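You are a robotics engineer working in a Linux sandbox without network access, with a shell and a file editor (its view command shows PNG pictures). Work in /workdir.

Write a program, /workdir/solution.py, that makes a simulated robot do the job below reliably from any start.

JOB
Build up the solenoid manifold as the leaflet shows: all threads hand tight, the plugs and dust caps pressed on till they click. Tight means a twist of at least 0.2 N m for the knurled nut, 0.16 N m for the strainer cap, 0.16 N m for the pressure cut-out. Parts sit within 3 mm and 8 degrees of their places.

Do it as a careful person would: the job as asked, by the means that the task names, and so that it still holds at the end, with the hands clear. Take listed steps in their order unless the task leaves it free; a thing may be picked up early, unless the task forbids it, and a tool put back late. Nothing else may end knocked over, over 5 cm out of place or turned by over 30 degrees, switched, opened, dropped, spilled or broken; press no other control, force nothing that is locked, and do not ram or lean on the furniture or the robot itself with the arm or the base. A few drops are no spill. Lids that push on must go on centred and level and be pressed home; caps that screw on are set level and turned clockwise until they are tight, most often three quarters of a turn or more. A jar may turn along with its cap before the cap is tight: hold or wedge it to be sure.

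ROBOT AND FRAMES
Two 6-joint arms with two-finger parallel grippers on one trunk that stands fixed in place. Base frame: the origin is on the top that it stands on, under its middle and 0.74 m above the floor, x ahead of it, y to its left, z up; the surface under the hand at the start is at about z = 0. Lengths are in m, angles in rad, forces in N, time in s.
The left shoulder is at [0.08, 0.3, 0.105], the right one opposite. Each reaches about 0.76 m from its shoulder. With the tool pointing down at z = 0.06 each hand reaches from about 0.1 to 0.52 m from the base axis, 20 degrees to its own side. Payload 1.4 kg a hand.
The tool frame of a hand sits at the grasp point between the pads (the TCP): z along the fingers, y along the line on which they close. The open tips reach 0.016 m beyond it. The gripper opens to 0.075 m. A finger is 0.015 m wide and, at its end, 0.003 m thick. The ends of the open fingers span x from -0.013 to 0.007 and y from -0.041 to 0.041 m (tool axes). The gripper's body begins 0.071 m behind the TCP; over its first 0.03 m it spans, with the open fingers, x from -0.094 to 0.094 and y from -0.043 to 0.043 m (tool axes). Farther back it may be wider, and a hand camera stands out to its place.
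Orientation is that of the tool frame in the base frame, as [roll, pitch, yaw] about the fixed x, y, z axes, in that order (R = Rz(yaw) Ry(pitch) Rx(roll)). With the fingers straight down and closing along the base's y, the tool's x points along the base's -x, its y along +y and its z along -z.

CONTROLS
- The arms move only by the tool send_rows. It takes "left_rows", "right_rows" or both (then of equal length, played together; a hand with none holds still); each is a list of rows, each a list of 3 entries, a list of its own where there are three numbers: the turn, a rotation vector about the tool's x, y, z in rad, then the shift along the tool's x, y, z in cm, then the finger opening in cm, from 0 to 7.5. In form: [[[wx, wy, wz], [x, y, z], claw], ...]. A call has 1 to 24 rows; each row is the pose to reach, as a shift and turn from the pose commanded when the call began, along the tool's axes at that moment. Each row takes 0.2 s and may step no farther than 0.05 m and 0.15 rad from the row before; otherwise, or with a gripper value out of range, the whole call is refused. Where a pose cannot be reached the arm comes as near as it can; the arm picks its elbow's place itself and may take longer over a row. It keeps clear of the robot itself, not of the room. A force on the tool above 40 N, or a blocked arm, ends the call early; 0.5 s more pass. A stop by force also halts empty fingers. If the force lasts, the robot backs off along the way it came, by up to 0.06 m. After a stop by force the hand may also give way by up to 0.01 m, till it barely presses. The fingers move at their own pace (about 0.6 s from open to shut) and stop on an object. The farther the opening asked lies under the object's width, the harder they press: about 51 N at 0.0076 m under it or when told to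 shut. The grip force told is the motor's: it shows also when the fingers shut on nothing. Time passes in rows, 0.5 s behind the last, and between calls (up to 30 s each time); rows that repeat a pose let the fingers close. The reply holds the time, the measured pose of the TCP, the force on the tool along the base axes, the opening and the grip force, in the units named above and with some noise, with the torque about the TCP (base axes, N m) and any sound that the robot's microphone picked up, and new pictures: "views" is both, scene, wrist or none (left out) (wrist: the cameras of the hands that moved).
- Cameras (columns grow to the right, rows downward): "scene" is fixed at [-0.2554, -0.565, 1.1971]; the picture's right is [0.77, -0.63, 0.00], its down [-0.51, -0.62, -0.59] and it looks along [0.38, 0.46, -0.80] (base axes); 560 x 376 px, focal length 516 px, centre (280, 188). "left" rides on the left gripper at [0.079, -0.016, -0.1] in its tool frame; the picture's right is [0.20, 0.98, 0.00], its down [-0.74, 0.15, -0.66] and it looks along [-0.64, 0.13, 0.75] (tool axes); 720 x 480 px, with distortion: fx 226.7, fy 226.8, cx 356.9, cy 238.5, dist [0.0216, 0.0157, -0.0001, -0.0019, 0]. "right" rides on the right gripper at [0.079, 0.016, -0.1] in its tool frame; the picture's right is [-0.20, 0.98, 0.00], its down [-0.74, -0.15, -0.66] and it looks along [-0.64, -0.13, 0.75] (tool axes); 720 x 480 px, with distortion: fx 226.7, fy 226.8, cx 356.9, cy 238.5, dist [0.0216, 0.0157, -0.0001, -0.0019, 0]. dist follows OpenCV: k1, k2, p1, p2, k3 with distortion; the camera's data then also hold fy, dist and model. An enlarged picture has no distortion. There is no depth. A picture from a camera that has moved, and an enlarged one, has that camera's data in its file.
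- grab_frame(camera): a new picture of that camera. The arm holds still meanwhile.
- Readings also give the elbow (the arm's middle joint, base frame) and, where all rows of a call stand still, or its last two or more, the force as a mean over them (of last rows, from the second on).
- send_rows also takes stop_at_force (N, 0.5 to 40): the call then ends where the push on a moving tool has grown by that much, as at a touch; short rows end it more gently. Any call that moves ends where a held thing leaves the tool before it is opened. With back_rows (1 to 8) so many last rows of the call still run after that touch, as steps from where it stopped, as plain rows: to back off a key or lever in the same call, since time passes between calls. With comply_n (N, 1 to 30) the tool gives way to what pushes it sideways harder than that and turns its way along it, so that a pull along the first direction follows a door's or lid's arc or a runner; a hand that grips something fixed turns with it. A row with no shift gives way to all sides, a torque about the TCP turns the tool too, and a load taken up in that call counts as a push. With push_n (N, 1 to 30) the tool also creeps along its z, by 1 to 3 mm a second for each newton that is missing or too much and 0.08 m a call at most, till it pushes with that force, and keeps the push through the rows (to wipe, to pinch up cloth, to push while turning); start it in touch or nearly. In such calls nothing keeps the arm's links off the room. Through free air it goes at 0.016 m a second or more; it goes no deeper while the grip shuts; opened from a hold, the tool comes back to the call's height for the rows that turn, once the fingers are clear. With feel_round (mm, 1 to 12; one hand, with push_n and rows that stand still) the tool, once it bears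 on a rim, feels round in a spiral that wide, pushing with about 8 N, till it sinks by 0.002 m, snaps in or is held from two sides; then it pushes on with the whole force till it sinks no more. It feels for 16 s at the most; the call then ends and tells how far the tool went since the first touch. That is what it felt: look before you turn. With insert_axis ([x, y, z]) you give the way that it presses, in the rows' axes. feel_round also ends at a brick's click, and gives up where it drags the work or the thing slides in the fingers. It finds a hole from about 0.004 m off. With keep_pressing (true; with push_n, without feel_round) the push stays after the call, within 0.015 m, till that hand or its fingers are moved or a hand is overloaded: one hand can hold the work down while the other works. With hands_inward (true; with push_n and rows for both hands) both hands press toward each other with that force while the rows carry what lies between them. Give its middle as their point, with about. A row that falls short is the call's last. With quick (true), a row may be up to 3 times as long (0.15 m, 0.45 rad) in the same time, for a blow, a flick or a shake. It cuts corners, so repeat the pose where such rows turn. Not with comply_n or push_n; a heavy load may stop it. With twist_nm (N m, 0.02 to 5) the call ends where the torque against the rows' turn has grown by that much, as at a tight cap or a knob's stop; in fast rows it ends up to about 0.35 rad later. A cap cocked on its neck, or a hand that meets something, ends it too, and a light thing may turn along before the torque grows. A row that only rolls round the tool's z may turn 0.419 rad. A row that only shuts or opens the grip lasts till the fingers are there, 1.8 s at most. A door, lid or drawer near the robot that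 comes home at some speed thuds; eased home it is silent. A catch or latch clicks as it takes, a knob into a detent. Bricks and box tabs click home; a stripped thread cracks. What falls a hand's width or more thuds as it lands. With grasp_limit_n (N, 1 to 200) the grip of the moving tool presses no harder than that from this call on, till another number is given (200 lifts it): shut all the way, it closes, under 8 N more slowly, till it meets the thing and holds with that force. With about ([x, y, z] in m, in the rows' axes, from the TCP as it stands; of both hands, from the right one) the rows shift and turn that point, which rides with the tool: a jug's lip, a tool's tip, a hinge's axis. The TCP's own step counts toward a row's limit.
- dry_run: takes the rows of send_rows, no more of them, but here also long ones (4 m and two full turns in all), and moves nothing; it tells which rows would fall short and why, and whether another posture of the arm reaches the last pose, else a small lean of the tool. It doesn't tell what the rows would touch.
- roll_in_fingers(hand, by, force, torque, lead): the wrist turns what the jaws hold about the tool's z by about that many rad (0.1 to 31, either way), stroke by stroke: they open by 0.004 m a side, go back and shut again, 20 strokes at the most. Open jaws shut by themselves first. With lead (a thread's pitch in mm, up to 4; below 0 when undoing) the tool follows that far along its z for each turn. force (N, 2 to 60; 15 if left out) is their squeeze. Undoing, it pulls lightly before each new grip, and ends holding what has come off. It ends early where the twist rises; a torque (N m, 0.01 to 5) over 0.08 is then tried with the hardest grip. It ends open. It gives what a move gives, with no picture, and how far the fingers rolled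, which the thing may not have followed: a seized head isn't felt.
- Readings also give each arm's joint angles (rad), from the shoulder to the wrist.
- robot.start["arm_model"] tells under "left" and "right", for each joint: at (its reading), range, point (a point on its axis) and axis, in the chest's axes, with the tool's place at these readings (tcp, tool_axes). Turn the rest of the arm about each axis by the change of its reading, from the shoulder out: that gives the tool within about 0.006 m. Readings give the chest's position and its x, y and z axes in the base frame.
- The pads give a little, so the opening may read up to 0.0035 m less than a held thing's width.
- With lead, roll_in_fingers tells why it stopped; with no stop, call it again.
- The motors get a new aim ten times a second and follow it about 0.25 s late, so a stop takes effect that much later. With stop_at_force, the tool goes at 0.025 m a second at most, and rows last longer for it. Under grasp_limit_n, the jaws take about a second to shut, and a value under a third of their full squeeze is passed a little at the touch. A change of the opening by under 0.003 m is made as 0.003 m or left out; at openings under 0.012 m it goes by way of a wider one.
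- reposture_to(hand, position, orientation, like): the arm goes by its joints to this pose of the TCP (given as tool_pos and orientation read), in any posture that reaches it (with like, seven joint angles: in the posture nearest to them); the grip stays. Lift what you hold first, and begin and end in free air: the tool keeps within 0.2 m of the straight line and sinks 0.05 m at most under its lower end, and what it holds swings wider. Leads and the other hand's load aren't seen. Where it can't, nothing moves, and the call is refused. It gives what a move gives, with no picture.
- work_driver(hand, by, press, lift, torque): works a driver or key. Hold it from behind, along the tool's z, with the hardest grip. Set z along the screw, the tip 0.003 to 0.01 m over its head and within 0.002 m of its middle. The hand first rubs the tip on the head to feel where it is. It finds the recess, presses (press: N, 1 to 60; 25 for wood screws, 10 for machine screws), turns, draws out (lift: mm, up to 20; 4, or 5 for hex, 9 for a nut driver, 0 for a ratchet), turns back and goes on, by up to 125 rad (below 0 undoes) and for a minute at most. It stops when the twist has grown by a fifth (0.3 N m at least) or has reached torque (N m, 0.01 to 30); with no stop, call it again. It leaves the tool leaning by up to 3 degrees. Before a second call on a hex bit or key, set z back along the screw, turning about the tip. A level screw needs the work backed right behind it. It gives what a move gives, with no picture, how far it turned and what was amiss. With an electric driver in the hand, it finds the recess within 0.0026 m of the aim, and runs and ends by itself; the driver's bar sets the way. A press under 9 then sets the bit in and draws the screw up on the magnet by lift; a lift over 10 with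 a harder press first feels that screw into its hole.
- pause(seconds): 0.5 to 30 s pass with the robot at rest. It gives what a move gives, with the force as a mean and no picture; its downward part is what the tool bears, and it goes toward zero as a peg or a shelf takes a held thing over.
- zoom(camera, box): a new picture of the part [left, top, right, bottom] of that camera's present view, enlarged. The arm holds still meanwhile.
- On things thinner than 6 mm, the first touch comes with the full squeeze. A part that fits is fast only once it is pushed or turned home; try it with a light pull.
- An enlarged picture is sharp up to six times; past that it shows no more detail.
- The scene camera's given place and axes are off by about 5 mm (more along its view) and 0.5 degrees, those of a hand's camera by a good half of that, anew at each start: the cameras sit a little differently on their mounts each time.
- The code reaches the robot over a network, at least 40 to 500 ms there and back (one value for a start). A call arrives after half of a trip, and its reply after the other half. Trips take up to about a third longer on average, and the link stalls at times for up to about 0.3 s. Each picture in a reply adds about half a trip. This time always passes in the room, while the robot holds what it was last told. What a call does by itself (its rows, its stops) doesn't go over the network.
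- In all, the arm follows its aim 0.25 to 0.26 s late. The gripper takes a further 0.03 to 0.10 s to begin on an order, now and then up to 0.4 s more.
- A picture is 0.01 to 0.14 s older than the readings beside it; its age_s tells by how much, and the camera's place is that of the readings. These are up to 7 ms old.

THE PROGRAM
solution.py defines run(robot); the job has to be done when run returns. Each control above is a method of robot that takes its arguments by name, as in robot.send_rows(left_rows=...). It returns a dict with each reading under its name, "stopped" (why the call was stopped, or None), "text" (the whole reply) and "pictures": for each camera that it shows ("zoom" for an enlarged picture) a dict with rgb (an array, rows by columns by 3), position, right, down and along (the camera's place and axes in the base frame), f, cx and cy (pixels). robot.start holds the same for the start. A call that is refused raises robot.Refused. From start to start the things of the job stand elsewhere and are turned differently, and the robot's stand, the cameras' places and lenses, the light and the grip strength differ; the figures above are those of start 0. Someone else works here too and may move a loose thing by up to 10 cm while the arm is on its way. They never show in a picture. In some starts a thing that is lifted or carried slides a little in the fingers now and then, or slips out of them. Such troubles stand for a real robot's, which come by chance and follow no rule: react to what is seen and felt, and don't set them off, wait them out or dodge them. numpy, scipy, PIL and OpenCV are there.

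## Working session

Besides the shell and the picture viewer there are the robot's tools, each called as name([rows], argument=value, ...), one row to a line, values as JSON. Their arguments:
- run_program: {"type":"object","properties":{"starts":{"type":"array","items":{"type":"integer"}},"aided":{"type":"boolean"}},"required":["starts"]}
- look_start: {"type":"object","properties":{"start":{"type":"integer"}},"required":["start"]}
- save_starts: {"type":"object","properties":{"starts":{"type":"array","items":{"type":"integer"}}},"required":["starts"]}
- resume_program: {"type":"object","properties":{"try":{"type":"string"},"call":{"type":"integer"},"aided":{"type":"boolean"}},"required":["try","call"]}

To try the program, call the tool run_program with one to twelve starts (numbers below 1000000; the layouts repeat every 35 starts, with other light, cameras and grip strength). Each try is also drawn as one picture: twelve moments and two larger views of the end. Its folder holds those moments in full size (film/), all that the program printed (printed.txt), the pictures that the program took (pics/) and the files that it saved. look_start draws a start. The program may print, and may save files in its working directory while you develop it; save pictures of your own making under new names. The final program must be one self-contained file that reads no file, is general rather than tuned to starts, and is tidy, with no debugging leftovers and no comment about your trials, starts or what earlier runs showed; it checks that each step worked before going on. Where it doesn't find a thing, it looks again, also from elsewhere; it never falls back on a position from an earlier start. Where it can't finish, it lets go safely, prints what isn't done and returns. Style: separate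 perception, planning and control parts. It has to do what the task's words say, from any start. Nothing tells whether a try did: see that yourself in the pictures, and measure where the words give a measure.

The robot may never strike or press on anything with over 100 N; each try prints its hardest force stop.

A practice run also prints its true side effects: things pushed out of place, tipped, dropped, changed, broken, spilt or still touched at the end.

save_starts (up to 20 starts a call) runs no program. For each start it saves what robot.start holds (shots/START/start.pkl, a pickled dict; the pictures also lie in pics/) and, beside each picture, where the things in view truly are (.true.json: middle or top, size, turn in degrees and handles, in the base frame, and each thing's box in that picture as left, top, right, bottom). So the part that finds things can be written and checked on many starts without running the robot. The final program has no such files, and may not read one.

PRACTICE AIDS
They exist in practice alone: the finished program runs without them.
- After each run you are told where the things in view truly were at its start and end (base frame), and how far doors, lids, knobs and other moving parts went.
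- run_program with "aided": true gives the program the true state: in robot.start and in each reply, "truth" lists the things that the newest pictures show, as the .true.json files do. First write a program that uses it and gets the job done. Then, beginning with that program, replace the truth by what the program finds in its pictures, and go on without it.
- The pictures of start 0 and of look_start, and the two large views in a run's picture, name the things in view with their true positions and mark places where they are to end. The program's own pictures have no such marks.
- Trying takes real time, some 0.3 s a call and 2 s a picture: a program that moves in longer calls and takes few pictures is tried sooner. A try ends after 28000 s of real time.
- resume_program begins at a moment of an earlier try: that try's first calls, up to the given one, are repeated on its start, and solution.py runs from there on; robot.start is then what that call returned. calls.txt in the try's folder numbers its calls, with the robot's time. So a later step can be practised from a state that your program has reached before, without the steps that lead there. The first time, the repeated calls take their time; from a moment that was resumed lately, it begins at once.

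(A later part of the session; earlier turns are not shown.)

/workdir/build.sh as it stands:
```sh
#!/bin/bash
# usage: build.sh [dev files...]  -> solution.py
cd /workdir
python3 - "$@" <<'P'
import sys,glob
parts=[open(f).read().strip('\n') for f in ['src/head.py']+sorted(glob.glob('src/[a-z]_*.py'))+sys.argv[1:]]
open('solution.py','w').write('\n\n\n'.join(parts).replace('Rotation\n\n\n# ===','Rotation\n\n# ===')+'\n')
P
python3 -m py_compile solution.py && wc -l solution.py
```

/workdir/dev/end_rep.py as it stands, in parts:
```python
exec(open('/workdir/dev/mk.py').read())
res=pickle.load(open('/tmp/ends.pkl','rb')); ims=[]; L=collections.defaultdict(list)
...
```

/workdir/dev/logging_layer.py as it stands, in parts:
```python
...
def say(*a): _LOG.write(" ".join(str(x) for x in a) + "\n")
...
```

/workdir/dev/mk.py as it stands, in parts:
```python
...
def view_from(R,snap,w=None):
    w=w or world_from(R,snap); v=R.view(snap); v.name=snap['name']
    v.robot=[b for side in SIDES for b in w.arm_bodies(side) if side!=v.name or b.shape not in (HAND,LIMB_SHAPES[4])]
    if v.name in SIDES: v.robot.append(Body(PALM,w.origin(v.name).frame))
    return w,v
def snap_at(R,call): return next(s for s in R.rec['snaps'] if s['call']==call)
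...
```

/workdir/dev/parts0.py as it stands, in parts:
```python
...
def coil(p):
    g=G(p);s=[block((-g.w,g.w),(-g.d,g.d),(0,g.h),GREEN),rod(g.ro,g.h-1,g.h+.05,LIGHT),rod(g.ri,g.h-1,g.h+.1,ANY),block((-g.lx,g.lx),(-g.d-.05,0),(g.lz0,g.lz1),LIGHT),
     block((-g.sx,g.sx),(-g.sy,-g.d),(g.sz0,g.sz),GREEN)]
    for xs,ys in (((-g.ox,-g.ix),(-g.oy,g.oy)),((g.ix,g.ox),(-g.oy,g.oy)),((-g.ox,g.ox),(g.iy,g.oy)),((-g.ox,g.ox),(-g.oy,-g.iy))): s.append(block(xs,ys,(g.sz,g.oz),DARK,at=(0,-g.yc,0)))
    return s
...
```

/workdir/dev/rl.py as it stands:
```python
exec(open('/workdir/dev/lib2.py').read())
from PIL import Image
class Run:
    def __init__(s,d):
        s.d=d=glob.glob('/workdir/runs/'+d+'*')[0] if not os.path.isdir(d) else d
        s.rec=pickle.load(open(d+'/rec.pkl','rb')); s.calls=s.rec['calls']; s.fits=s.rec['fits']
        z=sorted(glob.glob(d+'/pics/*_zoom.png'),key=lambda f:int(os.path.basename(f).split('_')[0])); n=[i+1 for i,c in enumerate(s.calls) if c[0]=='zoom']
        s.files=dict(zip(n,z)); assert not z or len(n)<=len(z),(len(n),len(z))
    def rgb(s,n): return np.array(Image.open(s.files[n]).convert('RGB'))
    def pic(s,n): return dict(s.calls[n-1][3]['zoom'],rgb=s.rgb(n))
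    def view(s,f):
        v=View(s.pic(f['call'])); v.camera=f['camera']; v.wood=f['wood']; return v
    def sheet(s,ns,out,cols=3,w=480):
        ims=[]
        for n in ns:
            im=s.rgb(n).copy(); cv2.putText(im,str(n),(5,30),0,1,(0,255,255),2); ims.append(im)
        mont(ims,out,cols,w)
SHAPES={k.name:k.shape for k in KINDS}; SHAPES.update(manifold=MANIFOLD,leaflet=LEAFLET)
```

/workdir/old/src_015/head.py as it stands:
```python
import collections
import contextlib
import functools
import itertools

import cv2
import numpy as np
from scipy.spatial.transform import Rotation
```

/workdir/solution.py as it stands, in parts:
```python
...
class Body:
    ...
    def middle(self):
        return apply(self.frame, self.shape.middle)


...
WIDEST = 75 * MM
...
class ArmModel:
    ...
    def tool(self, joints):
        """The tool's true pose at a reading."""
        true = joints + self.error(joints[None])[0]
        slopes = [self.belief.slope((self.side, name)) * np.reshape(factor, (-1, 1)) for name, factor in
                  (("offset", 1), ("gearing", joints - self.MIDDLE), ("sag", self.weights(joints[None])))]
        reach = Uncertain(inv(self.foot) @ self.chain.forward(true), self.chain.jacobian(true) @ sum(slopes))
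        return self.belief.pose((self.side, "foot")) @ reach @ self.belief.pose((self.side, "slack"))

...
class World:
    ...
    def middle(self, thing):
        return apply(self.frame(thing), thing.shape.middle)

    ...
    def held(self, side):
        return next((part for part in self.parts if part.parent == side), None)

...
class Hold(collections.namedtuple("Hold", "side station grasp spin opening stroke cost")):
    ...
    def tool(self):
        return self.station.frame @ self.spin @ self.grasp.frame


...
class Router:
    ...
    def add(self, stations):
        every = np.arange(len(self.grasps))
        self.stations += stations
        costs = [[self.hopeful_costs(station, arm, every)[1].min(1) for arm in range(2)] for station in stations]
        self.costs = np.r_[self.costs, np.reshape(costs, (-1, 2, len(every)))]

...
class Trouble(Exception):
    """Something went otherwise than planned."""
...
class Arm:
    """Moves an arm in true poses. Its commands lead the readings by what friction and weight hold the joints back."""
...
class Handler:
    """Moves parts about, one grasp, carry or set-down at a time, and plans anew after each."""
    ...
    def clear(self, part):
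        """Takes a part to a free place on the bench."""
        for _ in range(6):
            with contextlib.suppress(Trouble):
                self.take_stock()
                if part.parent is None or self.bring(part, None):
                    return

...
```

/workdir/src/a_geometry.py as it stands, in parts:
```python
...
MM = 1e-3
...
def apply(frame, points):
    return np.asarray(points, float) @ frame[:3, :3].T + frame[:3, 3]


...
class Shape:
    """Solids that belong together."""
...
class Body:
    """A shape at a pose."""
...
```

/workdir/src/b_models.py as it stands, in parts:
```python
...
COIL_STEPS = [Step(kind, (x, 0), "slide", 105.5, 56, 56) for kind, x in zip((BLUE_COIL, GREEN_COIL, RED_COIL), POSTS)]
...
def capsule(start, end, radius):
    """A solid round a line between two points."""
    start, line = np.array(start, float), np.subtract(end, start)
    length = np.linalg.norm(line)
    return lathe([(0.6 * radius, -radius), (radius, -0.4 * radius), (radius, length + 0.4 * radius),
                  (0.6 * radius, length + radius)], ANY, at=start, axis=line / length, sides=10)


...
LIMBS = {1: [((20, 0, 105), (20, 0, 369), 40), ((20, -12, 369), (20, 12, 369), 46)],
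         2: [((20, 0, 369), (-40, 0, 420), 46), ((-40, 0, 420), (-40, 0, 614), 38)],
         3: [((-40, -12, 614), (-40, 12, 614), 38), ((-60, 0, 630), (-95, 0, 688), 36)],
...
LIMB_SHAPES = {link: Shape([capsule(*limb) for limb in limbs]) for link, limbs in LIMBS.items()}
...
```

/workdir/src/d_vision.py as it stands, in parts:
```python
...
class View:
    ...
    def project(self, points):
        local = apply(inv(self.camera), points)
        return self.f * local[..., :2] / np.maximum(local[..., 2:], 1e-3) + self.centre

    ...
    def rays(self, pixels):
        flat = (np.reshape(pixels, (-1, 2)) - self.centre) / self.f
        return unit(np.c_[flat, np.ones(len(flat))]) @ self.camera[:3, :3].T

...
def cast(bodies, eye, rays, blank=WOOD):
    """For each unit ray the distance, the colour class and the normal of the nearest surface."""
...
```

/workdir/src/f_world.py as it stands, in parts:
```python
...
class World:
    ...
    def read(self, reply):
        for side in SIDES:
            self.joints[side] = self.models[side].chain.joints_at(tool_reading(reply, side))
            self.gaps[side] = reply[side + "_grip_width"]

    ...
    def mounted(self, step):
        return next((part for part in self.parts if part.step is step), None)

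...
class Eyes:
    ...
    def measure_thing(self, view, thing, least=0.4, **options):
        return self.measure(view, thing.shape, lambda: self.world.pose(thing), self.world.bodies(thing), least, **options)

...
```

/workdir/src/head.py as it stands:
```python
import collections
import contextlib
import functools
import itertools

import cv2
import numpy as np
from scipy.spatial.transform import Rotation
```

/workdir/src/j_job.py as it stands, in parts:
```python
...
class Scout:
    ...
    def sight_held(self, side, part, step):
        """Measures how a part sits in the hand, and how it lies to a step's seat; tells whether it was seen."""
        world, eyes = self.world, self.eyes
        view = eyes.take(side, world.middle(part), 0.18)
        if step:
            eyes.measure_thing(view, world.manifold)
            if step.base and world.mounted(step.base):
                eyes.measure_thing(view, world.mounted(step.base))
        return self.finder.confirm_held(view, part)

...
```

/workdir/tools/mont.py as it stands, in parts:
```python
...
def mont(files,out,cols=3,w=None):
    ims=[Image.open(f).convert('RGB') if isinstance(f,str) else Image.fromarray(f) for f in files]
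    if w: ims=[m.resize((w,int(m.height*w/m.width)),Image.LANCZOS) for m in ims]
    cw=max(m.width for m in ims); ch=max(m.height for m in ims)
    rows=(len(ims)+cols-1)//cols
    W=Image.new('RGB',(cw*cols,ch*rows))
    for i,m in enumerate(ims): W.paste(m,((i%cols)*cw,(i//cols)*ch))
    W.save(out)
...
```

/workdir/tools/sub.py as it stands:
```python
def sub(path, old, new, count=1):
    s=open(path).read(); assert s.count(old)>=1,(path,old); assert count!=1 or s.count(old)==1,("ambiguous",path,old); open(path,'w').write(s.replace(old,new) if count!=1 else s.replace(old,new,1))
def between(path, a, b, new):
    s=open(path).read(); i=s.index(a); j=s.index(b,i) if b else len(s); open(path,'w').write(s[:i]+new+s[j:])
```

View /workdir/pics/a.png

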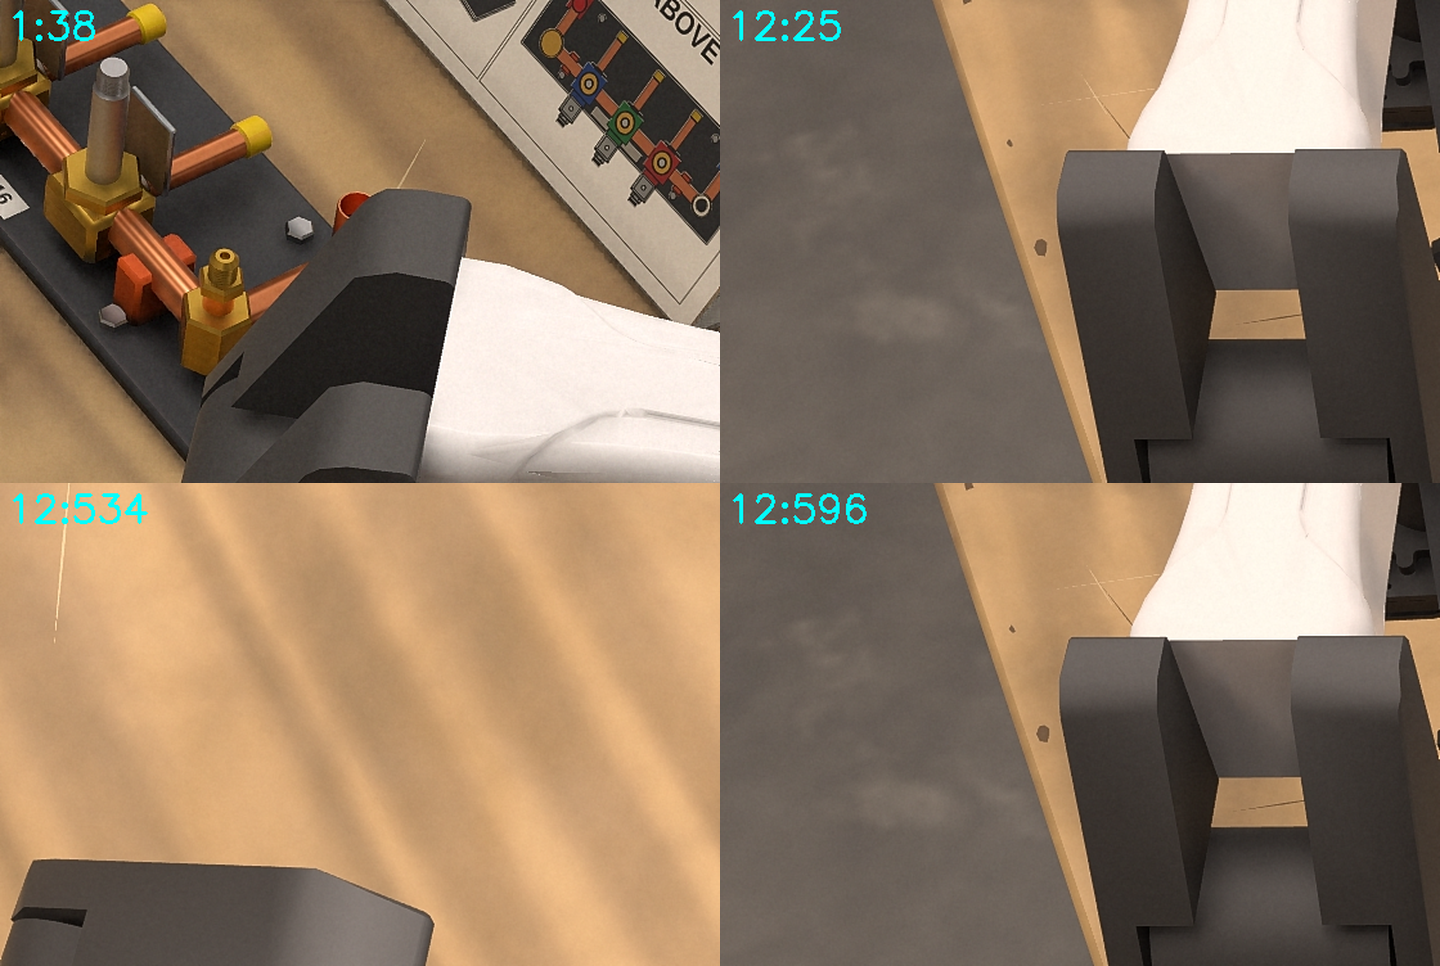

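```bash
cd /workdir && cat > /tmp/el.py <<'P'
exec(open('/workdir/dev/mk.py').read())
ims=[]
for s,n in ((1,38),(12,25),(12,534)):
    R=Run('/workdir/runs/027_start%d'%s); w,v=view_from(R,snap_at(R,n)); im=v.rgb.copy()
    px=np.stack(np.meshgrid(np.arange(0,v.size[0],2),np.arange(0,v.size[1],2)),-1)
    for col,extra in (((255,0,255),None),((0,255,0),capsule((-45,-14,405),(-45,14,405),46))):
        B=v.robot if extra is None else [Body(Shape([extra]),b.frame) for b in v.robot if b.shape is LIMB_SHAPES[2]]
        m=(cast(B,v.eye,v.rays(px))[0]<8).reshape(px.shape[:2]).astype(np.uint8)
        cv2.drawContours(im,[c*2 for c in cv2.findContours(m,cv2.RETR_LIST,cv2.CHAIN_APPROX_NONE)[0]],-1,col,2)
    for b in v.robot:
        if b.shape is LIMB_SHAPES[2]:
            for p in ((20,0,369),(-40,0,369),(-40,0,420),(-70,0,420)):
                q=np.int32(v.project(apply(b.frame,np.array(p)*MM))); cv2.circle(im,tuple(q),4,(0,255,255),-1); cv2.putText(im,str(p),tuple(q),0,0.6,(0,255,255),2)
    ims.append(im)
mont(ims,'pics/a.png',3,500)
P
python3 /tmp/el.py
```

```text
(no output)
```

View /workdir/pics/a.png

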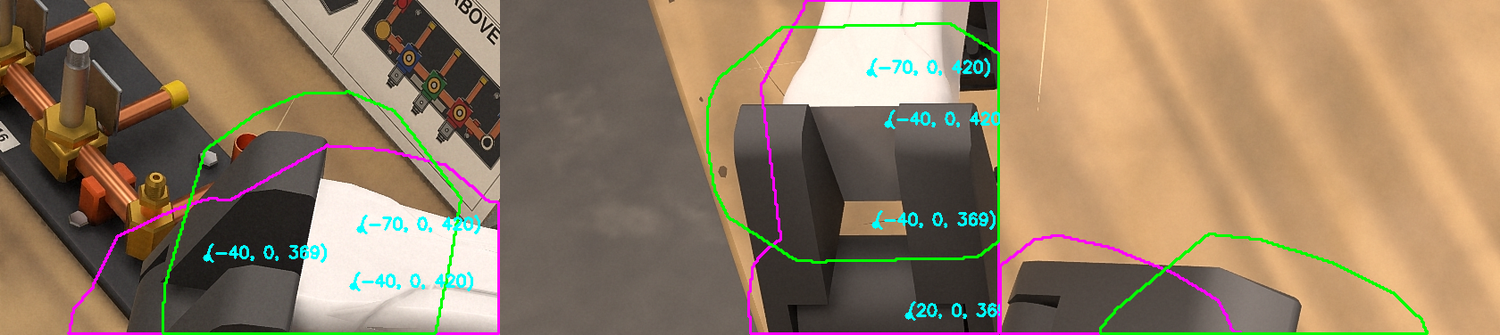

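```bash
cd /workdir && python3 - <<'P'
import sys; sys.path.insert(0,'tools')
from sub import *
sub('src/b_models.py','''         2: [((20, 0, 369), (-40, 0, 420), 46), ((-40, 0, 420), (-40, 0, 614), 38)],''',
'''         2: [((20, 0, 369), (-40, 0, 420), 46), ((-43, -14, 403), (-43, 14, 403), 45), ((-40, 0, 420), (-40, 0, 614), 38)],''')
sub('src/j_job.py','''            if step.base and world.mounted(step.base):
                eyes.measure_thing(view, world.mounted(step.base))
        return''','''            for coil in COIL_STEPS:
                if world.mounted(coil) and (coil is step.base or coil.place == step.place):
                    eyes.measure_thing(view, world.mounted(coil))
        return''')
P
cat dev/subset.py; cat dev/digest.py; cat dev/seg.sh
```

```text
def _subset(self):
    self.scout.prepare()
    for k in (5, 8, 11, 14):
        self.do(STEPS[k])
Job.build = _subset

def _finish(self):
    self.handler.empty_hands()
Job.finish = _finish
import sys,glob,re,collections
for d in sorted(glob.glob('/workdir/runs/%s_*'%sys.argv[1]),key=lambda d:int(d.split('start')[1])):
    step='prep'; out=[]; t0=0; ev=collections.Counter(); n=collections.Counter()
    def flush():
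        if ev or n['fit_on']>1 or n['grasp']>3 or n['clear'] or n['search']>(step=='prep'):
            out.append('   %s: g%d f%d c%d s%d %s'%(step,n['grasp'],n['fit_on'],n['clear'],n['search'],'; '.join('%s%s'%(k,' x%d'%v if v>1 else '') for k,v in ev.items())))
        ev.clear(); n.clear()
    for l in open(d+'/log.txt'):
        if l.startswith('#### step'): flush(); step=' '.join(l.split()[2:-1])
        elif l.startswith('#### done'):
            if 'False' in l: ev['UNCONFIRMED']+=1
            flush(); step='after '+step.split()[0]
        elif l.startswith('== '): n[l.split()[1]]+=1
        elif l.startswith('!! TROUBLE') and 'torque grew' not in l:
            a,b=l[11:].split(' < ',1); ev[re.sub(r'^the ','',a.strip())[:70]+' <'+b.split(' < ')[0]]+=1
        elif l.startswith('## ') : ev[l.strip()[3:60]]+=1
    flush(); print(d.split('_')[-1]); print('\n'.join(out))
#!/bin/bash
# seg.sh run start step [pattern] [width]
awk "/#### step $3 /{a=1} a{print} a&&/#### done/{exit}" /workdir/runs/$1_start$2/log.txt | grep -E "${4:-==|TROUBLE|plan}" | sed 's/ < do < build.*//; s/{.grasp_limit_n.: \([0-9]*\)}/G\1/; s/  */ /g' | cut -c1-${5:-150}
```

```bash
cd /workdir && cat > dev/drops.py <<'P'
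_RS = np.random.default_rng(5); _DROPPED = set(); _armed = []
_send, _carry = Arm.send, Handler.carry
def _dropping_send(self, commands, **options):
    if not _armed or len(commands) < 6: return _send(self, commands, **options)
    _armed.clear(); k = min(int(_RS.integers(1, 7)), len(commands) - 4)
    _send(self, commands[:k]); self.opening = min(self.gap + 12 * MM, WIDEST); _send(self, commands[k:k + 3])
    say("## DROPPED", self.world.held(self.side).kind.name, (self.tool[:3, 3] / MM).round())
    raise Trouble("dropped")
def _dropping_carry(self, part, hold):
    if part not in _DROPPED:
        _DROPPED.add(part)
        if int(self.world.middle(part)[0] * 1e6) % 10 < 6: _armed.append(1)
    try: return _carry(self, part, hold)
    finally: _armed.clear()
Arm.send, Handler.carry = _dropping_send, _dropping_carry
P
./build.sh dev/logging_layer.py && python3 tools/flakes.py solution.py | grep -v "long" | head
```

```text
2634 solution.py
unused local angles lathe
unused local grow lathe
unused local ring block
unused local a tube
unused local b tube
unused local z tube
unused local side finger_shape
unused local z finger_shape
unused local square match
unused local rays match
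```

run_program(starts=[10,11,14,15,16,17,18,19,39,43,47,48], aided=true)

```text
start 10: the program ran to its end; ended at 2216 s after 1165 calls; force stops 0; side effects: none; picture: runs/033_start10/film.png
truly, at the start (base frame, m): seal ring middle [0.397, 0.295, 0.004], turned -165.0 degrees; valve coil middle [0.485, 0.367, 0.02], turned -4.0 degrees; seal ring middle [0.314, 0.254, 0.004], turned -101.0 degrees; valve coil middle [0.223, 0.258, 0.02], turned -29.0 degrees; seal ring middle [0.503, 0.246, 0.004], turned -137.0 degrees; valve coil middle [0.223, 0.381, 0.02], turned 77.0 degrees; mesh strainer middle [0.156, 0.008, 0.024], turned -102.0 degrees; knurled nut middle [0.481, -0.414, 0.008], turned 118.0 degrees; coil plug middle [0.33, -0.431, 0.013], turned -44.0 degrees; knurled nut middle [0.234, -0.212, 0.008], turned -8.0 degrees; coil plug middle [0.301, -0.194, 0.013], turned 149.0 degrees; knurled nut middle [0.164, -0.206, 0.008], turned -127.0 degrees; coil plug middle [0.26, -0.418, 0.013], turned 77.0 degrees; strainer cap middle [0.236, -0.016, 0.014], turned 106.0 degrees; pressure cut-out middle [0.233, -0.12, 0.013], turned 51.0 degrees; dust cap middle [0.609, -0.428, 0.008], turned 58.0 degrees
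truly, at the end (base frame, m): seal ring middle [0.366, -0.164, 0.052], turned 85.0 degrees; valve coil middle [0.327, -0.024, 0.076], turned -81.0 degrees; seal ring middle [0.343, -0.022, 0.052], turned 105.0 degrees; valve coil middle [0.338, -0.096, 0.076], turned -80.0 degrees; seal ring middle [0.355, -0.093, 0.052], turned -129.0 degrees; valve coil middle [0.35, -0.167, 0.076], turned -81.0 degrees; knurled nut middle [0.366, -0.164, 0.104], turned -126.0 degrees; coil plug middle [0.322, -0.171, 0.086], turned -81.0 degrees; knurled nut middle [0.343, -0.022, 0.104], turned 31.0 degrees; coil plug middle [0.298, -0.029, 0.087], turned -81.0 degrees; knurled nut middle [0.355, -0.093, 0.104], turned 6.0 degrees; coil plug middle [0.31, -0.1, 0.086], turned -80.0 degrees; strainer cap middle [0.331, 0.053, 0.092], turned -162.0 degrees; pressure cut-out middle [0.379, -0.239, 0.088], turned 152.0 degrees; dust cap middle [0.392, 0.063, 0.064], turned 128.0 degrees; dust cap middle [0.44, -0.229, 0.064], turned -147.0 degrees
end 2216s cpu 271

start 11: the program ran to its end; ended at 2319 s after 1112 calls; force stops 0; side effects: none; picture: runs/033_start11/film.png
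truly, at the start (base frame, m): seal ring middle [0.293, 0.129, 0.004], turned -33.0 degrees; valve coil middle [0.307, 0.32, 0.02], turned 58.0 degrees; seal ring middle [0.543, 0.54, 0.004], turned -162.0 degrees; valve coil middle [0.334, 0.675, 0.02], turned -95.0 degrees; seal ring middle [0.549, 0.388, 0.004], turned -58.0 degrees; valve coil middle [0.331, 0.481, 0.02], turned -164.0 degrees; mesh strainer middle [0.638, 0.517, 0.024], turned -7.0 degrees; knurled nut middle [0.366, -0.231, 0.008], turned -115.0 degrees; coil plug middle [0.459, 0.04, 0.013], turned 52.0 degrees; knurled nut middle [0.26, 0.053, 0.008], turned 136.0 degrees; coil plug middle [0.283, 0.062, 0.013], turned -155.0 degrees; knurled nut middle [0.226, 0.132, 0.008], turned -158.0 degrees; coil plug middle [0.415, -0.11, 0.013], turned -92.0 degrees; strainer cap middle [0.46, 0.699, 0.014], turned -171.0 degrees; pressure cut-out middle [0.491, 0.226, 0.013], turned -65.0 degrees; dust cap middle [0.213, -0.139, 0.008], turned 60.0 degrees
truly, at the end (base frame, m): seal ring middle [0.385, 0.288, 0.052], turned 62.0 degrees; valve coil middle [0.369, 0.29, 0.076], turned -99.0 degrees; seal ring middle [0.365, 0.146, 0.052], turned 164.0 degrees; valve coil middle [0.358, 0.219, 0.076], turned -98.0 degrees; seal ring middle [0.375, 0.217, 0.052], turned 38.0 degrees; valve coil middle [0.348, 0.148, 0.076], turned -98.0 degrees; knurled nut middle [0.365, 0.145, 0.104], turned 20.0 degrees; coil plug middle [0.33, 0.224, 0.086], turned -98.0 degrees; knurled nut middle [0.375, 0.217, 0.104], turned -28.0 degrees; coil plug middle [0.341, 0.295, 0.086], turned -99.0 degrees; knurled nut middle [0.385, 0.288, 0.104], turned -55.0 degrees; coil plug middle [0.32, 0.152, 0.086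], turned -98.0 degrees; strainer cap middle [0.397, 0.363, 0.092], turned -134.0 degrees; pressure cut-out middle [0.353, 0.07, 0.088], turned 128.0 degrees; dust cap middle [0.458, 0.354, 0.064], turned 142.0 degrees; dust cap middle [0.415, 0.061, 0.064], turned 116.0 degrees
end 2319s cpu 261

start 14: the program ran to its end; ended at 2650 s after 1186 calls; force stops 1, the hardest at 40 N; side effects: none; picture: runs/033_start14/film.png
truly, at the start (base frame, m): seal ring middle [0.347, 0.421, 0.004], turned -25.0 degrees; valve coil middle [0.351, 0.242, 0.02], turned 66.0 degrees; seal ring middle [0.244, 0.282, 0.004], turned -94.0 degrees; valve coil middle [0.187, 0.361, 0.02], turned -53.0 degrees; seal ring middle [0.023, 0.143, 0.004], turned 168.0 degrees; valve coil middle [0.475, 0.269, 0.02], turned -52.0 degrees; mesh strainer middle [0.421, 0.407, 0.024], turned 46.0 degrees; knurled nut middle [0.069, -0.092, 0.008], turned 129.0 degrees; coil plug middle [0.451, -0.004, 0.013], turned 13.0 degrees; knurled nut middle [0.24, -0.081, 0.008], turned -77.0 degrees; coil plug middle [0.174, -0.314, 0.013], turned -16.0 degrees; knurled nut middle [0.234, -0.164, 0.008], turned -158.0 degrees; coil plug middle [0.213, -0.407, 0.013], turned -4.0 degrees; strainer cap middle [0.233, 0.083, 0.014], turned 46.0 degrees; pressure cut-out middle [0.458, -0.093, 0.013], turned -131.0 degrees; dust cap middle [0.304, -0.55, 0.008], turned -52.0 degrees
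truly, at the end (base frame, m): seal ring middle [0.318, -0.108, 0.052], turned 83.0 degrees; valve coil middle [0.303, 0.036, 0.076], turned -91.0 degrees; valve coil middle [0.302, -0.035, 0.076], turned -91.0 degrees; valve coil middle [0.302, -0.108, 0.076], turned -91.0 degrees; mesh strainer middle [0.32, 0.112, 0.076], turned -60.0 degrees; knurled nut middle [0.318, -0.108, 0.104], turned -148.0 degrees; coil plug middle [0.274, 0.037, 0.086], turned -91.0 degrees; knurled nut middle [0.319, 0.036, 0.104], turned 132.0 degrees; coil plug middle [0.273, -0.035, 0.086], turned -91.0 degrees; knurled nut middle [0.319, -0.036, 0.104], turned 39.0 degrees; coil plug middle [0.273, -0.107, 0.086], turned -91.0 degrees; strainer cap middle [0.32, 0.112, 0.092], turned 128.0 degrees; pressure cut-out middle [0.318, -0.184, 0.088], turned -113.0 degrees; dust cap middle [0.382, 0.112, 0.064], turned 36.0 degrees; dust cap middle [0.38, -0.184, 0.064], turned 179.0 degrees; plug holder middle [0.292, -0.356, 0.011], turned -90.0 degrees
end 2649s cpu 278

start 15: the program ran to its end; ended at 2680 s after 1201 calls; force stops 0; side effects: none; picture: runs/033_start15/film.png
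truly, at the start (base frame, m): seal ring middle [0.535, 0.392, 0.004], turned -109.0 degrees; valve coil middle [0.398, 0.481, 0.02], turned 97.0 degrees; seal ring middle [0.399, 0.373, 0.004], turned -82.0 degrees; valve coil middle [0.134, 0.466, 0.02], turned 58.0 degrees; seal ring middle [0.463, 0.121, 0.004], turned 178.0 degrees; valve coil middle [0.231, 0.232, 0.02], turned 86.0 degrees; mesh strainer middle [0.254, 0.403, 0.024], turned 158.0 degrees; knurled nut middle [0.138, 0.169, 0.008], turned -54.0 degrees; knurled nut middle [0.505, -0.305, 0.008], turned 87.0 degrees; coil plug middle [0.464, -0.006, 0.013], turned 126.0 degrees; knurled nut middle [0.232, 0.135, 0.008], turned 150.0 degrees; coil plug middle [0.21, -0.058, 0.013], turned 55.0 degrees; strainer cap middle [0.478, 0.063, 0.014], turned -55.0 degrees; pressure cut-out middle [0.351, -0.27, 0.013], turned 120.0 degrees; dust cap middle [0.158, 0.097, 0.008], turned -63.0 degrees; dust cap middle [0.117, -0.128, 0.008], turned 127.0 degrees
truly, at the end (base frame, m): seal ring middle [0.341, 0.03, 0.052], turned -160.0 degrees; valve coil middle [0.354, 0.174, 0.076], turned -102.0 degrees; seal ring middle [0.356, 0.1, 0.052], turned 108.0 degrees; valve coil middle [0.339, 0.104, 0.076], turned -102.0 degrees; seal ring middle [0.37, 0.171, 0.052], turned -178.0 degrees; valve coil middle [0.325, 0.033, 0.076], turned -102.0 degrees; mesh strainer middle [0.386, 0.245, 0.076], turned 27.0 degrees; knurled nut middle [0.356, 0.1, 0.104], turned -2.0 degrees; coil plug middle [0.297, 0.039, 0.086], turned -102.0 degrees; knurled nut middle [0.341, 0.03, 0.104], turned -158.0 degrees; coil plug middle [0.326, 0.18, 0.086], turned -102.0 degrees; knurled nut middle [0.37, 0.171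, 0.104], turned -82.0 degrees; coil plug middle [0.311, 0.11, 0.086], turned -102.0 degrees; strainer cap middle [0.386, 0.245, 0.092], turned 113.0 degrees; pressure cut-out middle [0.325, -0.045, 0.088], turned -12.0 degrees; dust cap middle [0.446, 0.233, 0.064], turned -15.0 degrees
end 2679s cpu 290

start 16: the program ran to its end; ended at 2171 s after 1146 calls; force stops 1, the hardest at 40 N; side effects: none; picture: runs/033_start16/film.png
truly, at the start (base frame, m): seal ring middle [0.395, 0.38, 0.004], turned -119.0 degrees; valve coil middle [0.637, 0.427, 0.02], turned -128.0 degrees; seal ring middle [0.549, 0.345, 0.004], turned -147.0 degrees; valve coil middle [0.423, 0.441, 0.02], turned 75.0 degrees; seal ring middle [0.623, 0.327, 0.004], turned 54.0 degrees; valve coil middle [0.273, 0.523, 0.02], turned 139.0 degrees; mesh strainer middle [0.547, 0.269, 0.024], turned 178.0 degrees; knurled nut middle [0.087, -0.105, 0.008], turned -174.0 degrees; coil plug middle [0.221, -0.218, 0.013], turned 60.0 degrees; knurled nut middle [0.288, 0.048, 0.008], turned 77.0 degrees; coil plug middle [0.439, -0.132, 0.013], turned 156.0 degrees; knurled nut middle [0.249, -0.092, 0.008], turned -9.0 degrees; coil plug middle [0.416, -0.304, 0.013], turned -45.0 degrees; strainer cap middle [0.477, 0.592, 0.014], turned 98.0 degrees; pressure cut-out middle [0.247, 0.174, 0.013], turned -59.0 degrees; dust cap middle [0.157, 0.101, 0.008], turned 162.0 degrees
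truly, at the end (base frame, m): seal ring middle [0.404, 0.234, 0.052], turned 99.0 degrees; valve coil middle [0.388, 0.237, 0.076], turned -102.0 degrees; seal ring middle [0.388, 0.163, 0.052], turned 78.0 degrees; valve coil middle [0.373, 0.167, 0.076], turned -103.0 degrees; seal ring middle [0.374, 0.093, 0.052], turned 57.0 degrees; valve coil middle [0.358, 0.096, 0.076], turned -102.0 degrees; mesh strainer middle [0.42, 0.308, 0.076], turned -167.0 degrees; knurled nut middle [0.374, 0.093, 0.104], turned -146.0 degrees; coil plug middle [0.344, 0.173, 0.086], turned -102.0 degrees; knurled nut middle [0.404, 0.234, 0.104], turned -120.0 degrees; coil plug middle [0.359, 0.243, 0.086], turned -103.0 degrees; knurled nut middle [0.389, 0.163, 0.104], turned 85.0 degrees; coil plug middle [0.329, 0.102, 0.086], turned -102.0 degrees; strainer cap middle [0.42, 0.308, 0.092], turned 153.0 degrees; pressure cut-out middle [0.358, 0.019, 0.088], turned 93.0 degrees; dust cap middle [0.48, 0.295, 0.064], turned -29.0 degrees
end 2171s cpu 237

start 17: the program ran to its end; ended at 2390 s after 1144 calls; force stops 0; side effects: none; picture: runs/033_start17/film.png
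truly, at the start (base frame, m): seal ring middle [0.203, -0.013, 0.004], turned 33.0 degrees; valve coil middle [0.131, -0.032, 0.02], turned 92.0 degrees; seal ring middle [0.448, 0.304, 0.004], turned 178.0 degrees; valve coil middle [0.099, 0.122, 0.02], turned -32.0 degrees; seal ring middle [0.294, 0.149, 0.004], turned 3.0 degrees; valve coil middle [0.301, 0.218, 0.02], turned 81.0 degrees; mesh strainer middle [0.146, 0.046, 0.024], turned -35.0 degrees; knurled nut middle [0.204, -0.416, 0.008], turned -116.0 degrees; coil plug middle [0.54, -0.469, 0.013], turned -8.0 degrees; knurled nut middle [0.47, -0.359, 0.008], turned 69.0 degrees; coil plug middle [0.23, -0.173, 0.013], turned -71.0 degrees; knurled nut middle [0.434, -0.457, 0.008], turned -45.0 degrees; coil plug middle [0.297, -0.498, 0.013], turned -168.0 degrees; strainer cap middle [0.218, 0.069, 0.014], turned -82.0 degrees; pressure cut-out middle [0.406, -0.34, 0.013], turned -40.0 degrees; dust cap middle [0.527, -0.317, 0.008], turned 66.0 degrees
truly, at the end (base frame, m): valve coil middle [0.308, -0.039, 0.076], turned -83.0 degrees; seal ring middle [0.343, -0.18, 0.052], turned 37.0 degrees; valve coil middle [0.318, -0.11, 0.076], turned -83.0 degrees; seal ring middle [0.334, -0.108, 0.052], turned -22.0 degrees; valve coil middle [0.327, -0.182, 0.076], turned -83.0 degrees; knurled nut middle [0.334, -0.108, 0.104], turned 64.0 degrees; coil plug middle [0.298, -0.186, 0.086], turned -82.0 degrees; knurled nut middle [0.325, -0.037, 0.104], turned -148.0 degrees; coil plug middle [0.279, -0.043, 0.086], turned -82.0 degrees; knurled nut middle [0.343, -0.18, 0.104], turned 72.0 degrees; coil plug middle [0.289, -0.114, 0.086], turned -83.0 degrees; strainer cap middle [0.315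, 0.038, 0.092], turned -22.0 degrees; pressure cut-out middle [0.353, -0.255, 0.088], turned 174.0 degrees; dust cap middle [0.376, 0.046, 0.064], turned 103.0 degrees; dust cap middle [0.414, -0.247, 0.064], turned -94.0 degrees; plug holder middle [0.35, -0.429, 0.011], turned -83.0 degrees
end 2390s cpu 225

start 18: the program ran to its end; ended at 2362 s after 1198 calls; force stops 0; side effects: none; picture: runs/033_start18/film.png
truly, at the start (base frame, m): seal ring middle [0.09, -0.139, 0.004], turned 91.0 degrees; valve coil middle [0.201, 0.006, 0.02], turned -149.0 degrees; seal ring middle [0.269, -0.254, 0.004], turned -25.0 degrees; valve coil middle [0.198, -0.235, 0.02], turned -91.0 degrees; valve coil middle [0.391, 0.09, 0.02], turned 71.0 degrees; mesh strainer middle [0.498, -0.121, 0.024], turned -68.0 degrees; knurled nut middle [0.464, -0.523, 0.008], turned 15.0 degrees; coil plug middle [0.426, -0.183, 0.021], turned 99.0 degrees; knurled nut middle [0.439, -0.448, 0.008], turned 40.0 degrees; coil plug middle [0.402, -0.704, 0.013], turned -46.0 degrees; knurled nut middle [0.304, -0.655, 0.008], turned 97.0 degrees; coil plug middle [0.209, -0.36, 0.013], turned 137.0 degrees; strainer cap middle [0.239, 0.278, 0.014], turned -41.0 degrees; pressure cut-out middle [0.499, -0.447, 0.013], turned -9.0 degrees; dust cap middle [0.491, -0.348, 0.008], turned 136.0 degrees; dust cap middle [0.079, -0.522, 0.008], turned 128.0 degrees
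truly, at the end (base frame, m): valve coil middle [0.351, -0.313, 0.076], turned -85.0 degrees; coil plug middle [0.322, -0.316, 0.086], turned -85.0 degrees; knurled nut middle [0.367, -0.312, 0.104], turned -148.0 degrees; strainer cap middle [0.347, -0.093, 0.092], turned 3.0 degrees; pressure cut-out middle [0.374, -0.388, 0.088], turned -78.0 degrees; dust cap middle [0.409, -0.087, 0.064], turned 156.0 degrees; dust cap middle [0.436, -0.382, 0.064], turned -151.0 degrees; plug holder middle [0.365, -0.561, 0.011], turned -85.0 degrees
end 2362s cpu 279

start 19: the program ran to its end; ended at 2908 s after 1333 calls; force stops 0; side effects: none; picture: runs/033_start19/film.png
truly, at the start (base frame, m): seal ring middle [0.223, 0.695, 0.004], turned -18.0 degrees; valve coil middle [0.441, 0.475, 0.02], turned -117.0 degrees; seal ring middle [0.286, 0.299, 0.004], turned 141.0 degrees; valve coil middle [0.277, 0.445, 0.02], turned -163.0 degrees; seal ring middle [0.533, 0.604, 0.004], turned 106.0 degrees; valve coil middle [0.487, 0.758, 0.02], turned 63.0 degrees; mesh strainer middle [0.251, 0.545, 0.024], turned 123.0 degrees; knurled nut middle [0.354, -0.083, 0.008], turned -66.0 degrees; coil plug middle [0.424, -0.128, 0.013], turned 75.0 degrees; knurled nut middle [0.486, -0.04, 0.008], turned 163.0 degrees; coil plug middle [0.208, 0.02, 0.013], turned 29.0 degrees; knurled nut middle [0.08, -0.027, 0.008], turned 118.0 degrees; coil plug middle [0.29, -0.223, 0.013], turned -103.0 degrees; strainer cap middle [0.145, 0.504, 0.014], turned 134.0 degrees; pressure cut-out middle [0.172, -0.053, 0.013], turned 70.0 degrees; dust cap middle [0.43, 0.048, 0.008], turned -37.0 degrees
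truly, at the end (base frame, m): valve coil middle [0.345, 0.322, 0.076], turned -101.0 degrees; seal ring middle [0.362, 0.319, 0.052], turned 32.0 degrees; valve coil middle [0.331, 0.251, 0.076], turned -102.0 degrees; seal ring middle [0.348, 0.248, 0.052], turned 124.0 degrees; valve coil middle [0.318, 0.18, 0.076], turned -102.0 degrees; mesh strainer middle [0.376, 0.393, 0.076], turned 1.0 degrees; knurled nut middle [0.362, 0.319, 0.104], turned -58.0 degrees; coil plug middle [0.317, 0.328, 0.086], turned -102.0 degrees; knurled nut middle [0.334, 0.177, 0.104], turned -134.0 degrees; coil plug middle [0.289, 0.186, 0.086], turned -102.0 degrees; strainer cap middle [0.376, 0.393, 0.092], turned 123.0 degrees; pressure cut-out middle [0.319, 0.103, 0.088], turned 126.0 degrees; dust cap middle [0.437, 0.381, 0.064], turned 87.0 degrees; dust cap middle [0.38, 0.091, 0.064], turned -60.0 degrees
end 2908s cpu 312

start 39: the program ran to its end; ended at 2474 s after 1172 calls; force stops 1, the hardest at 40 N; side effects: none; picture: runs/033_start39/film.png
truly, at the start (base frame, m): valve coil middle [0.263, 0.741, 0.02], turned -72.0 degrees; seal ring middle [0.207, 0.478, 0.004], turned -25.0 degrees; valve coil middle [0.431, 0.687, 0.02], turned 119.0 degrees; seal ring middle [0.42, 0.591, 0.004], turned 10.0 degrees; valve coil middle [0.072, 0.478, 0.02], turned -85.0 degrees; mesh strainer middle [0.26, 0.37, 0.024], turned 167.0 degrees; knurled nut middle [0.447, 0.018, 0.008], turned 71.0 degrees; coil plug middle [0.177, 0.312, 0.013], turned -143.0 degrees; knurled nut middle [0.243, 0.279, 0.008], turned 163.0 degrees; coil plug middle [0.479, -0.024, 0.013], turned 126.0 degrees; knurled nut middle [0.567, -0.104, 0.008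], turned -160.0 degrees; coil plug middle [0.166, -0.052, 0.013], turned 106.0 degrees; strainer cap middle [0.196, 0.388, 0.014], turned 44.0 degrees; pressure cut-out middle [0.375, -0.083, 0.013], turned -10.0 degrees; dust cap middle [0.265, 0.203, 0.008], turned -118.0 degrees; dust cap middle [0.464, 0.227, 0.008], turned -146.0 degrees
truly, at the end (base frame, m): valve coil middle [0.342, 0.318, 0.076], turned -98.0 degrees; seal ring middle [0.358, 0.315, 0.052], turned -82.0 degrees; valve coil middle [0.332, 0.246, 0.076], turned -98.0 degrees; seal ring middle [0.339, 0.173, 0.052], turned -143.0 degrees; valve coil middle [0.323, 0.175, 0.076], turned -98.0 degrees; mesh strainer middle [0.369, 0.391, 0.076], turned -126.0 degrees; knurled nut middle [0.349, 0.244, 0.104], turned -85.0 degrees; coil plug middle [0.313, 0.322, 0.086], turned -99.0 degrees; knurled nut middle [0.358, 0.316, 0.104], turned 142.0 degrees; coil plug middle [0.303, 0.251, 0.086], turned -98.0 degrees; knurled nut middle [0.339, 0.173, 0.104], turned 0.0 degrees; coil plug middle [0.294, 0.179, 0.087], turned -98.0 degrees; strainer cap middle [0.369, 0.391, 0.092], turned 119.0 degrees; pressure cut-out middle [0.328, 0.098, 0.088], turned 142.0 degrees; dust cap middle [0.43, 0.382, 0.064], turned -22.0 degrees; dust cap middle [0.39, 0.089, 0.064], turned 113.0 degrees
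end 2474s cpu 219

start 43: the program ran to its end; ended at 2490 s after 1176 calls; force stops 0; side effects: none; picture: runs/033_start43/film.png
truly, at the start (base frame, m): seal ring middle [0.313, 0.324, 0.004], turned 5.0 degrees; valve coil middle [0.236, 0.032, 0.02], turned 149.0 degrees; seal ring middle [0.126, 0.159, 0.004], turned -172.0 degrees; valve coil middle [0.399, 0.198, 0.02], turned -169.0 degrees; seal ring middle [0.205, 0.103, 0.004], turned 122.0 degrees; valve coil middle [0.307, 0.184, 0.02], turned 72.0 degrees; mesh strainer middle [0.577, 0.206, 0.024], turned 163.0 degrees; knurled nut middle [0.239, -0.07, 0.008], turned -127.0 degrees; coil plug middle [0.402, -0.261, 0.021], turned 62.0 degrees; knurled nut middle [0.221, -0.446, 0.008], turned 28.0 degrees; coil plug middle [0.454, -0.505, 0.013], turned 135.0 degrees; knurled nut middle [0.591, -0.374, 0.008], turned 80.0 degrees; coil plug middle [0.278, -0.296, 0.013], turned 51.0 degrees; strainer cap middle [0.435, 0.286, 0.014], turned -136.0 degrees; pressure cut-out middle [0.237, -0.218, 0.013], turned 106.0 degrees; dust cap middle [0.448, -0.279, 0.008], turned -12.0 degrees
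truly, at the end (base frame, m): seal ring middle [0.343, -0.129, 0.052], turned 44.0 degrees; valve coil middle [0.32, 0.013, 0.076], turned -87.0 degrees; valve coil middle [0.324, -0.058, 0.076], turned -88.0 degrees; valve coil middle [0.327, -0.131, 0.076], turned -87.0 degrees; knurled nut middle [0.336, 0.014, 0.104], turned -76.0 degrees; coil plug middle [0.291, 0.011, 0.086], turned -87.0 degrees; knurled nut middle [0.343, -0.13, 0.104], turned 166.0 degrees; coil plug middle [0.298, -0.132, 0.086], turned -87.0 degrees; knurled nut middle [0.34, -0.058, 0.104], turned -140.0 degrees; coil plug middle [0.295, -0.059, 0.087], turned -88.0 degrees; strainer cap middle [0.333, 0.09, 0.092], turned -129.0 degrees; pressure cut-out middle [0.347, -0.206, 0.088], turned 153.0 degrees; dust cap middle [0.394, 0.093, 0.064], turned -10.0 degrees; dust cap middle [0.409, -0.203, 0.064], turned -133.0 degrees; plug holder middle [0.359, -0.375, 0.011], turned -89.0 degrees
end 2490s cpu 271

start 47: the program ran to its end; ended at 2565 s after 1147 calls; force stops 0; side effects: none; picture: runs/033_start47/film.png
truly, at the start (base frame, m): valve coil middle [0.33, 0.618, 0.02], turned 86.0 degrees; seal ring middle [0.436, 0.681, 0.004], turned 26.0 degrees; valve coil middle [0.558, 0.521, 0.02], turned 139.0 degrees; seal ring middle [0.537, 0.631, 0.004], turned -39.0 degrees; valve coil middle [0.134, 0.488, 0.02], turned -29.0 degrees; mesh strainer middle [0.495, 0.735, 0.024], turned -66.0 degrees; knurled nut middle [0.336, 0.312, 0.008], turned -129.0 degrees; coil plug middle [0.193, 0.258, 0.013], turned -40.0 degrees; knurled nut middle [0.43, -0.047, 0.008], turned 168.0 degrees; coil plug middle [0.464, 0.064, 0.013], turned -1.0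 degrees; knurled nut middle [0.49, -0.115, 0.008], turned 3.0 degrees; coil plug middle [0.174, 0.024, 0.013], turned 58.0 degrees; strainer cap middle [0.239, 0.44, 0.014], turned 108.0 degrees; pressure cut-out middle [0.158, -0.155, 0.013], turned -78.0 degrees; dust cap middle [0.251, 0.17, 0.008], turned 140.0 degrees; dust cap middle [0.217, -0.068, 0.008], turned 36.0 degrees
truly, at the end (base frame, m): valve coil middle [0.394, 0.342, 0.076], turned -102.0 degrees; valve coil middle [0.38, 0.271, 0.076], turned -101.0 degrees; valve coil middle [0.366, 0.201, 0.076], turned -102.0 degrees; knurled nut middle [0.41, 0.339, 0.104], turned -89.0 degrees; coil plug middle [0.365, 0.348, 0.086], turned -102.0 degrees; knurled nut middle [0.396, 0.268, 0.104], turned -78.0 degrees; coil plug middle [0.352, 0.277, 0.086], turned -101.0 degrees; knurled nut middle [0.382, 0.198, 0.104], turned 139.0 degrees; coil plug middle [0.337, 0.207, 0.086], turned -102.0 degrees; strainer cap middle [0.425, 0.413, 0.092], turned 135.0 degrees; pressure cut-out middle [0.367, 0.123, 0.088], turned -10.0 degrees; dust cap middle [0.486, 0.401, 0.064], turned -81.0 degrees; dust cap middle [0.428, 0.111, 0.064], turned 145.0 degrees
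end 2564s cpu 266

start 48: the program ran to its end; ended at 2548 s after 1320 calls; force stops 0; side effects: none; picture: runs/033_start48/film.png
truly, at the start (base frame, m): seal ring middle [0.23, 0.124, 0.004], turned -86.0 degrees; valve coil middle [0.508, 0.222, 0.02], turned 151.0 degrees; seal ring middle [0.328, 0.371, 0.004], turned -149.0 degrees; valve coil middle [0.507, 0.617, 0.02], turned 132.0 degrees; seal ring middle [0.253, 0.574, 0.004], turned 44.0 degrees; valve coil middle [0.475, 0.504, 0.02], turned 42.0 degrees; mesh strainer middle [0.528, 0.69, 0.024], turned -124.0 degrees; knurled nut middle [0.041, -0.092, 0.008], turned -47.0 degrees; coil plug middle [0.399, 0.331, 0.016], turned 168.0 degrees; knurled nut middle [0.126, 0.003, 0.008], turned -49.0 degrees; coil plug middle [0.3, 0.184, 0.014], turned 143.0 degrees; knurled nut middle [0.281, -0.047, 0.008], turned -33.0 degrees; coil plug middle [0.132, -0.112, 0.013], turned -121.0 degrees; strainer cap middle [0.348, 0.463, 0.014], turned -61.0 degrees; pressure cut-out middle [0.316, 0.022, 0.013], turned -40.0 degrees; dust cap middle [0.352, -0.055, 0.008], turned -15.0 degrees
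truly, at the end (base frame, m): valve coil middle [0.42, 0.312, 0.076], turned -122.0 degrees; seal ring middle [0.435, 0.304, 0.052], turned 164.0 degrees; valve coil middle [0.382, 0.251, 0.076], turned -121.0 degrees; valve coil middle [0.344, 0.191, 0.076], turned -123.0 degrees; mesh strainer middle [0.475, 0.368, 0.076], turned 175.0 degrees; knurled nut middle [0.358, 0.182, 0.104], turned -15.0 degrees; coil plug middle [0.396, 0.328, 0.086], turned -122.0 degrees; knurled nut middle [0.396, 0.243, 0.104], turned 81.0 degrees; coil plug middle [0.358, 0.266, 0.086], turned -122.0 degrees; knurled nut middle [0.435, 0.304, 0.104], turned 89.0 degrees; coil plug middle [0.32, 0.207, 0.086], turned -123.0 degrees; strainer cap middle [0.475, 0.368, 0.092], turned -32.0 degrees; pressure cut-out middle [0.317, 0.117, 0.088], turned 73.0 degrees; dust cap middle [0.527, 0.335, 0.064], turned 177.0 degrees; dust cap middle [0.37, 0.084, 0.064], turned 137.0 degrees; flux tub middle [0.488, -0.559, 0.03], turned 50.0 degrees
end 2547s cpu 324
```

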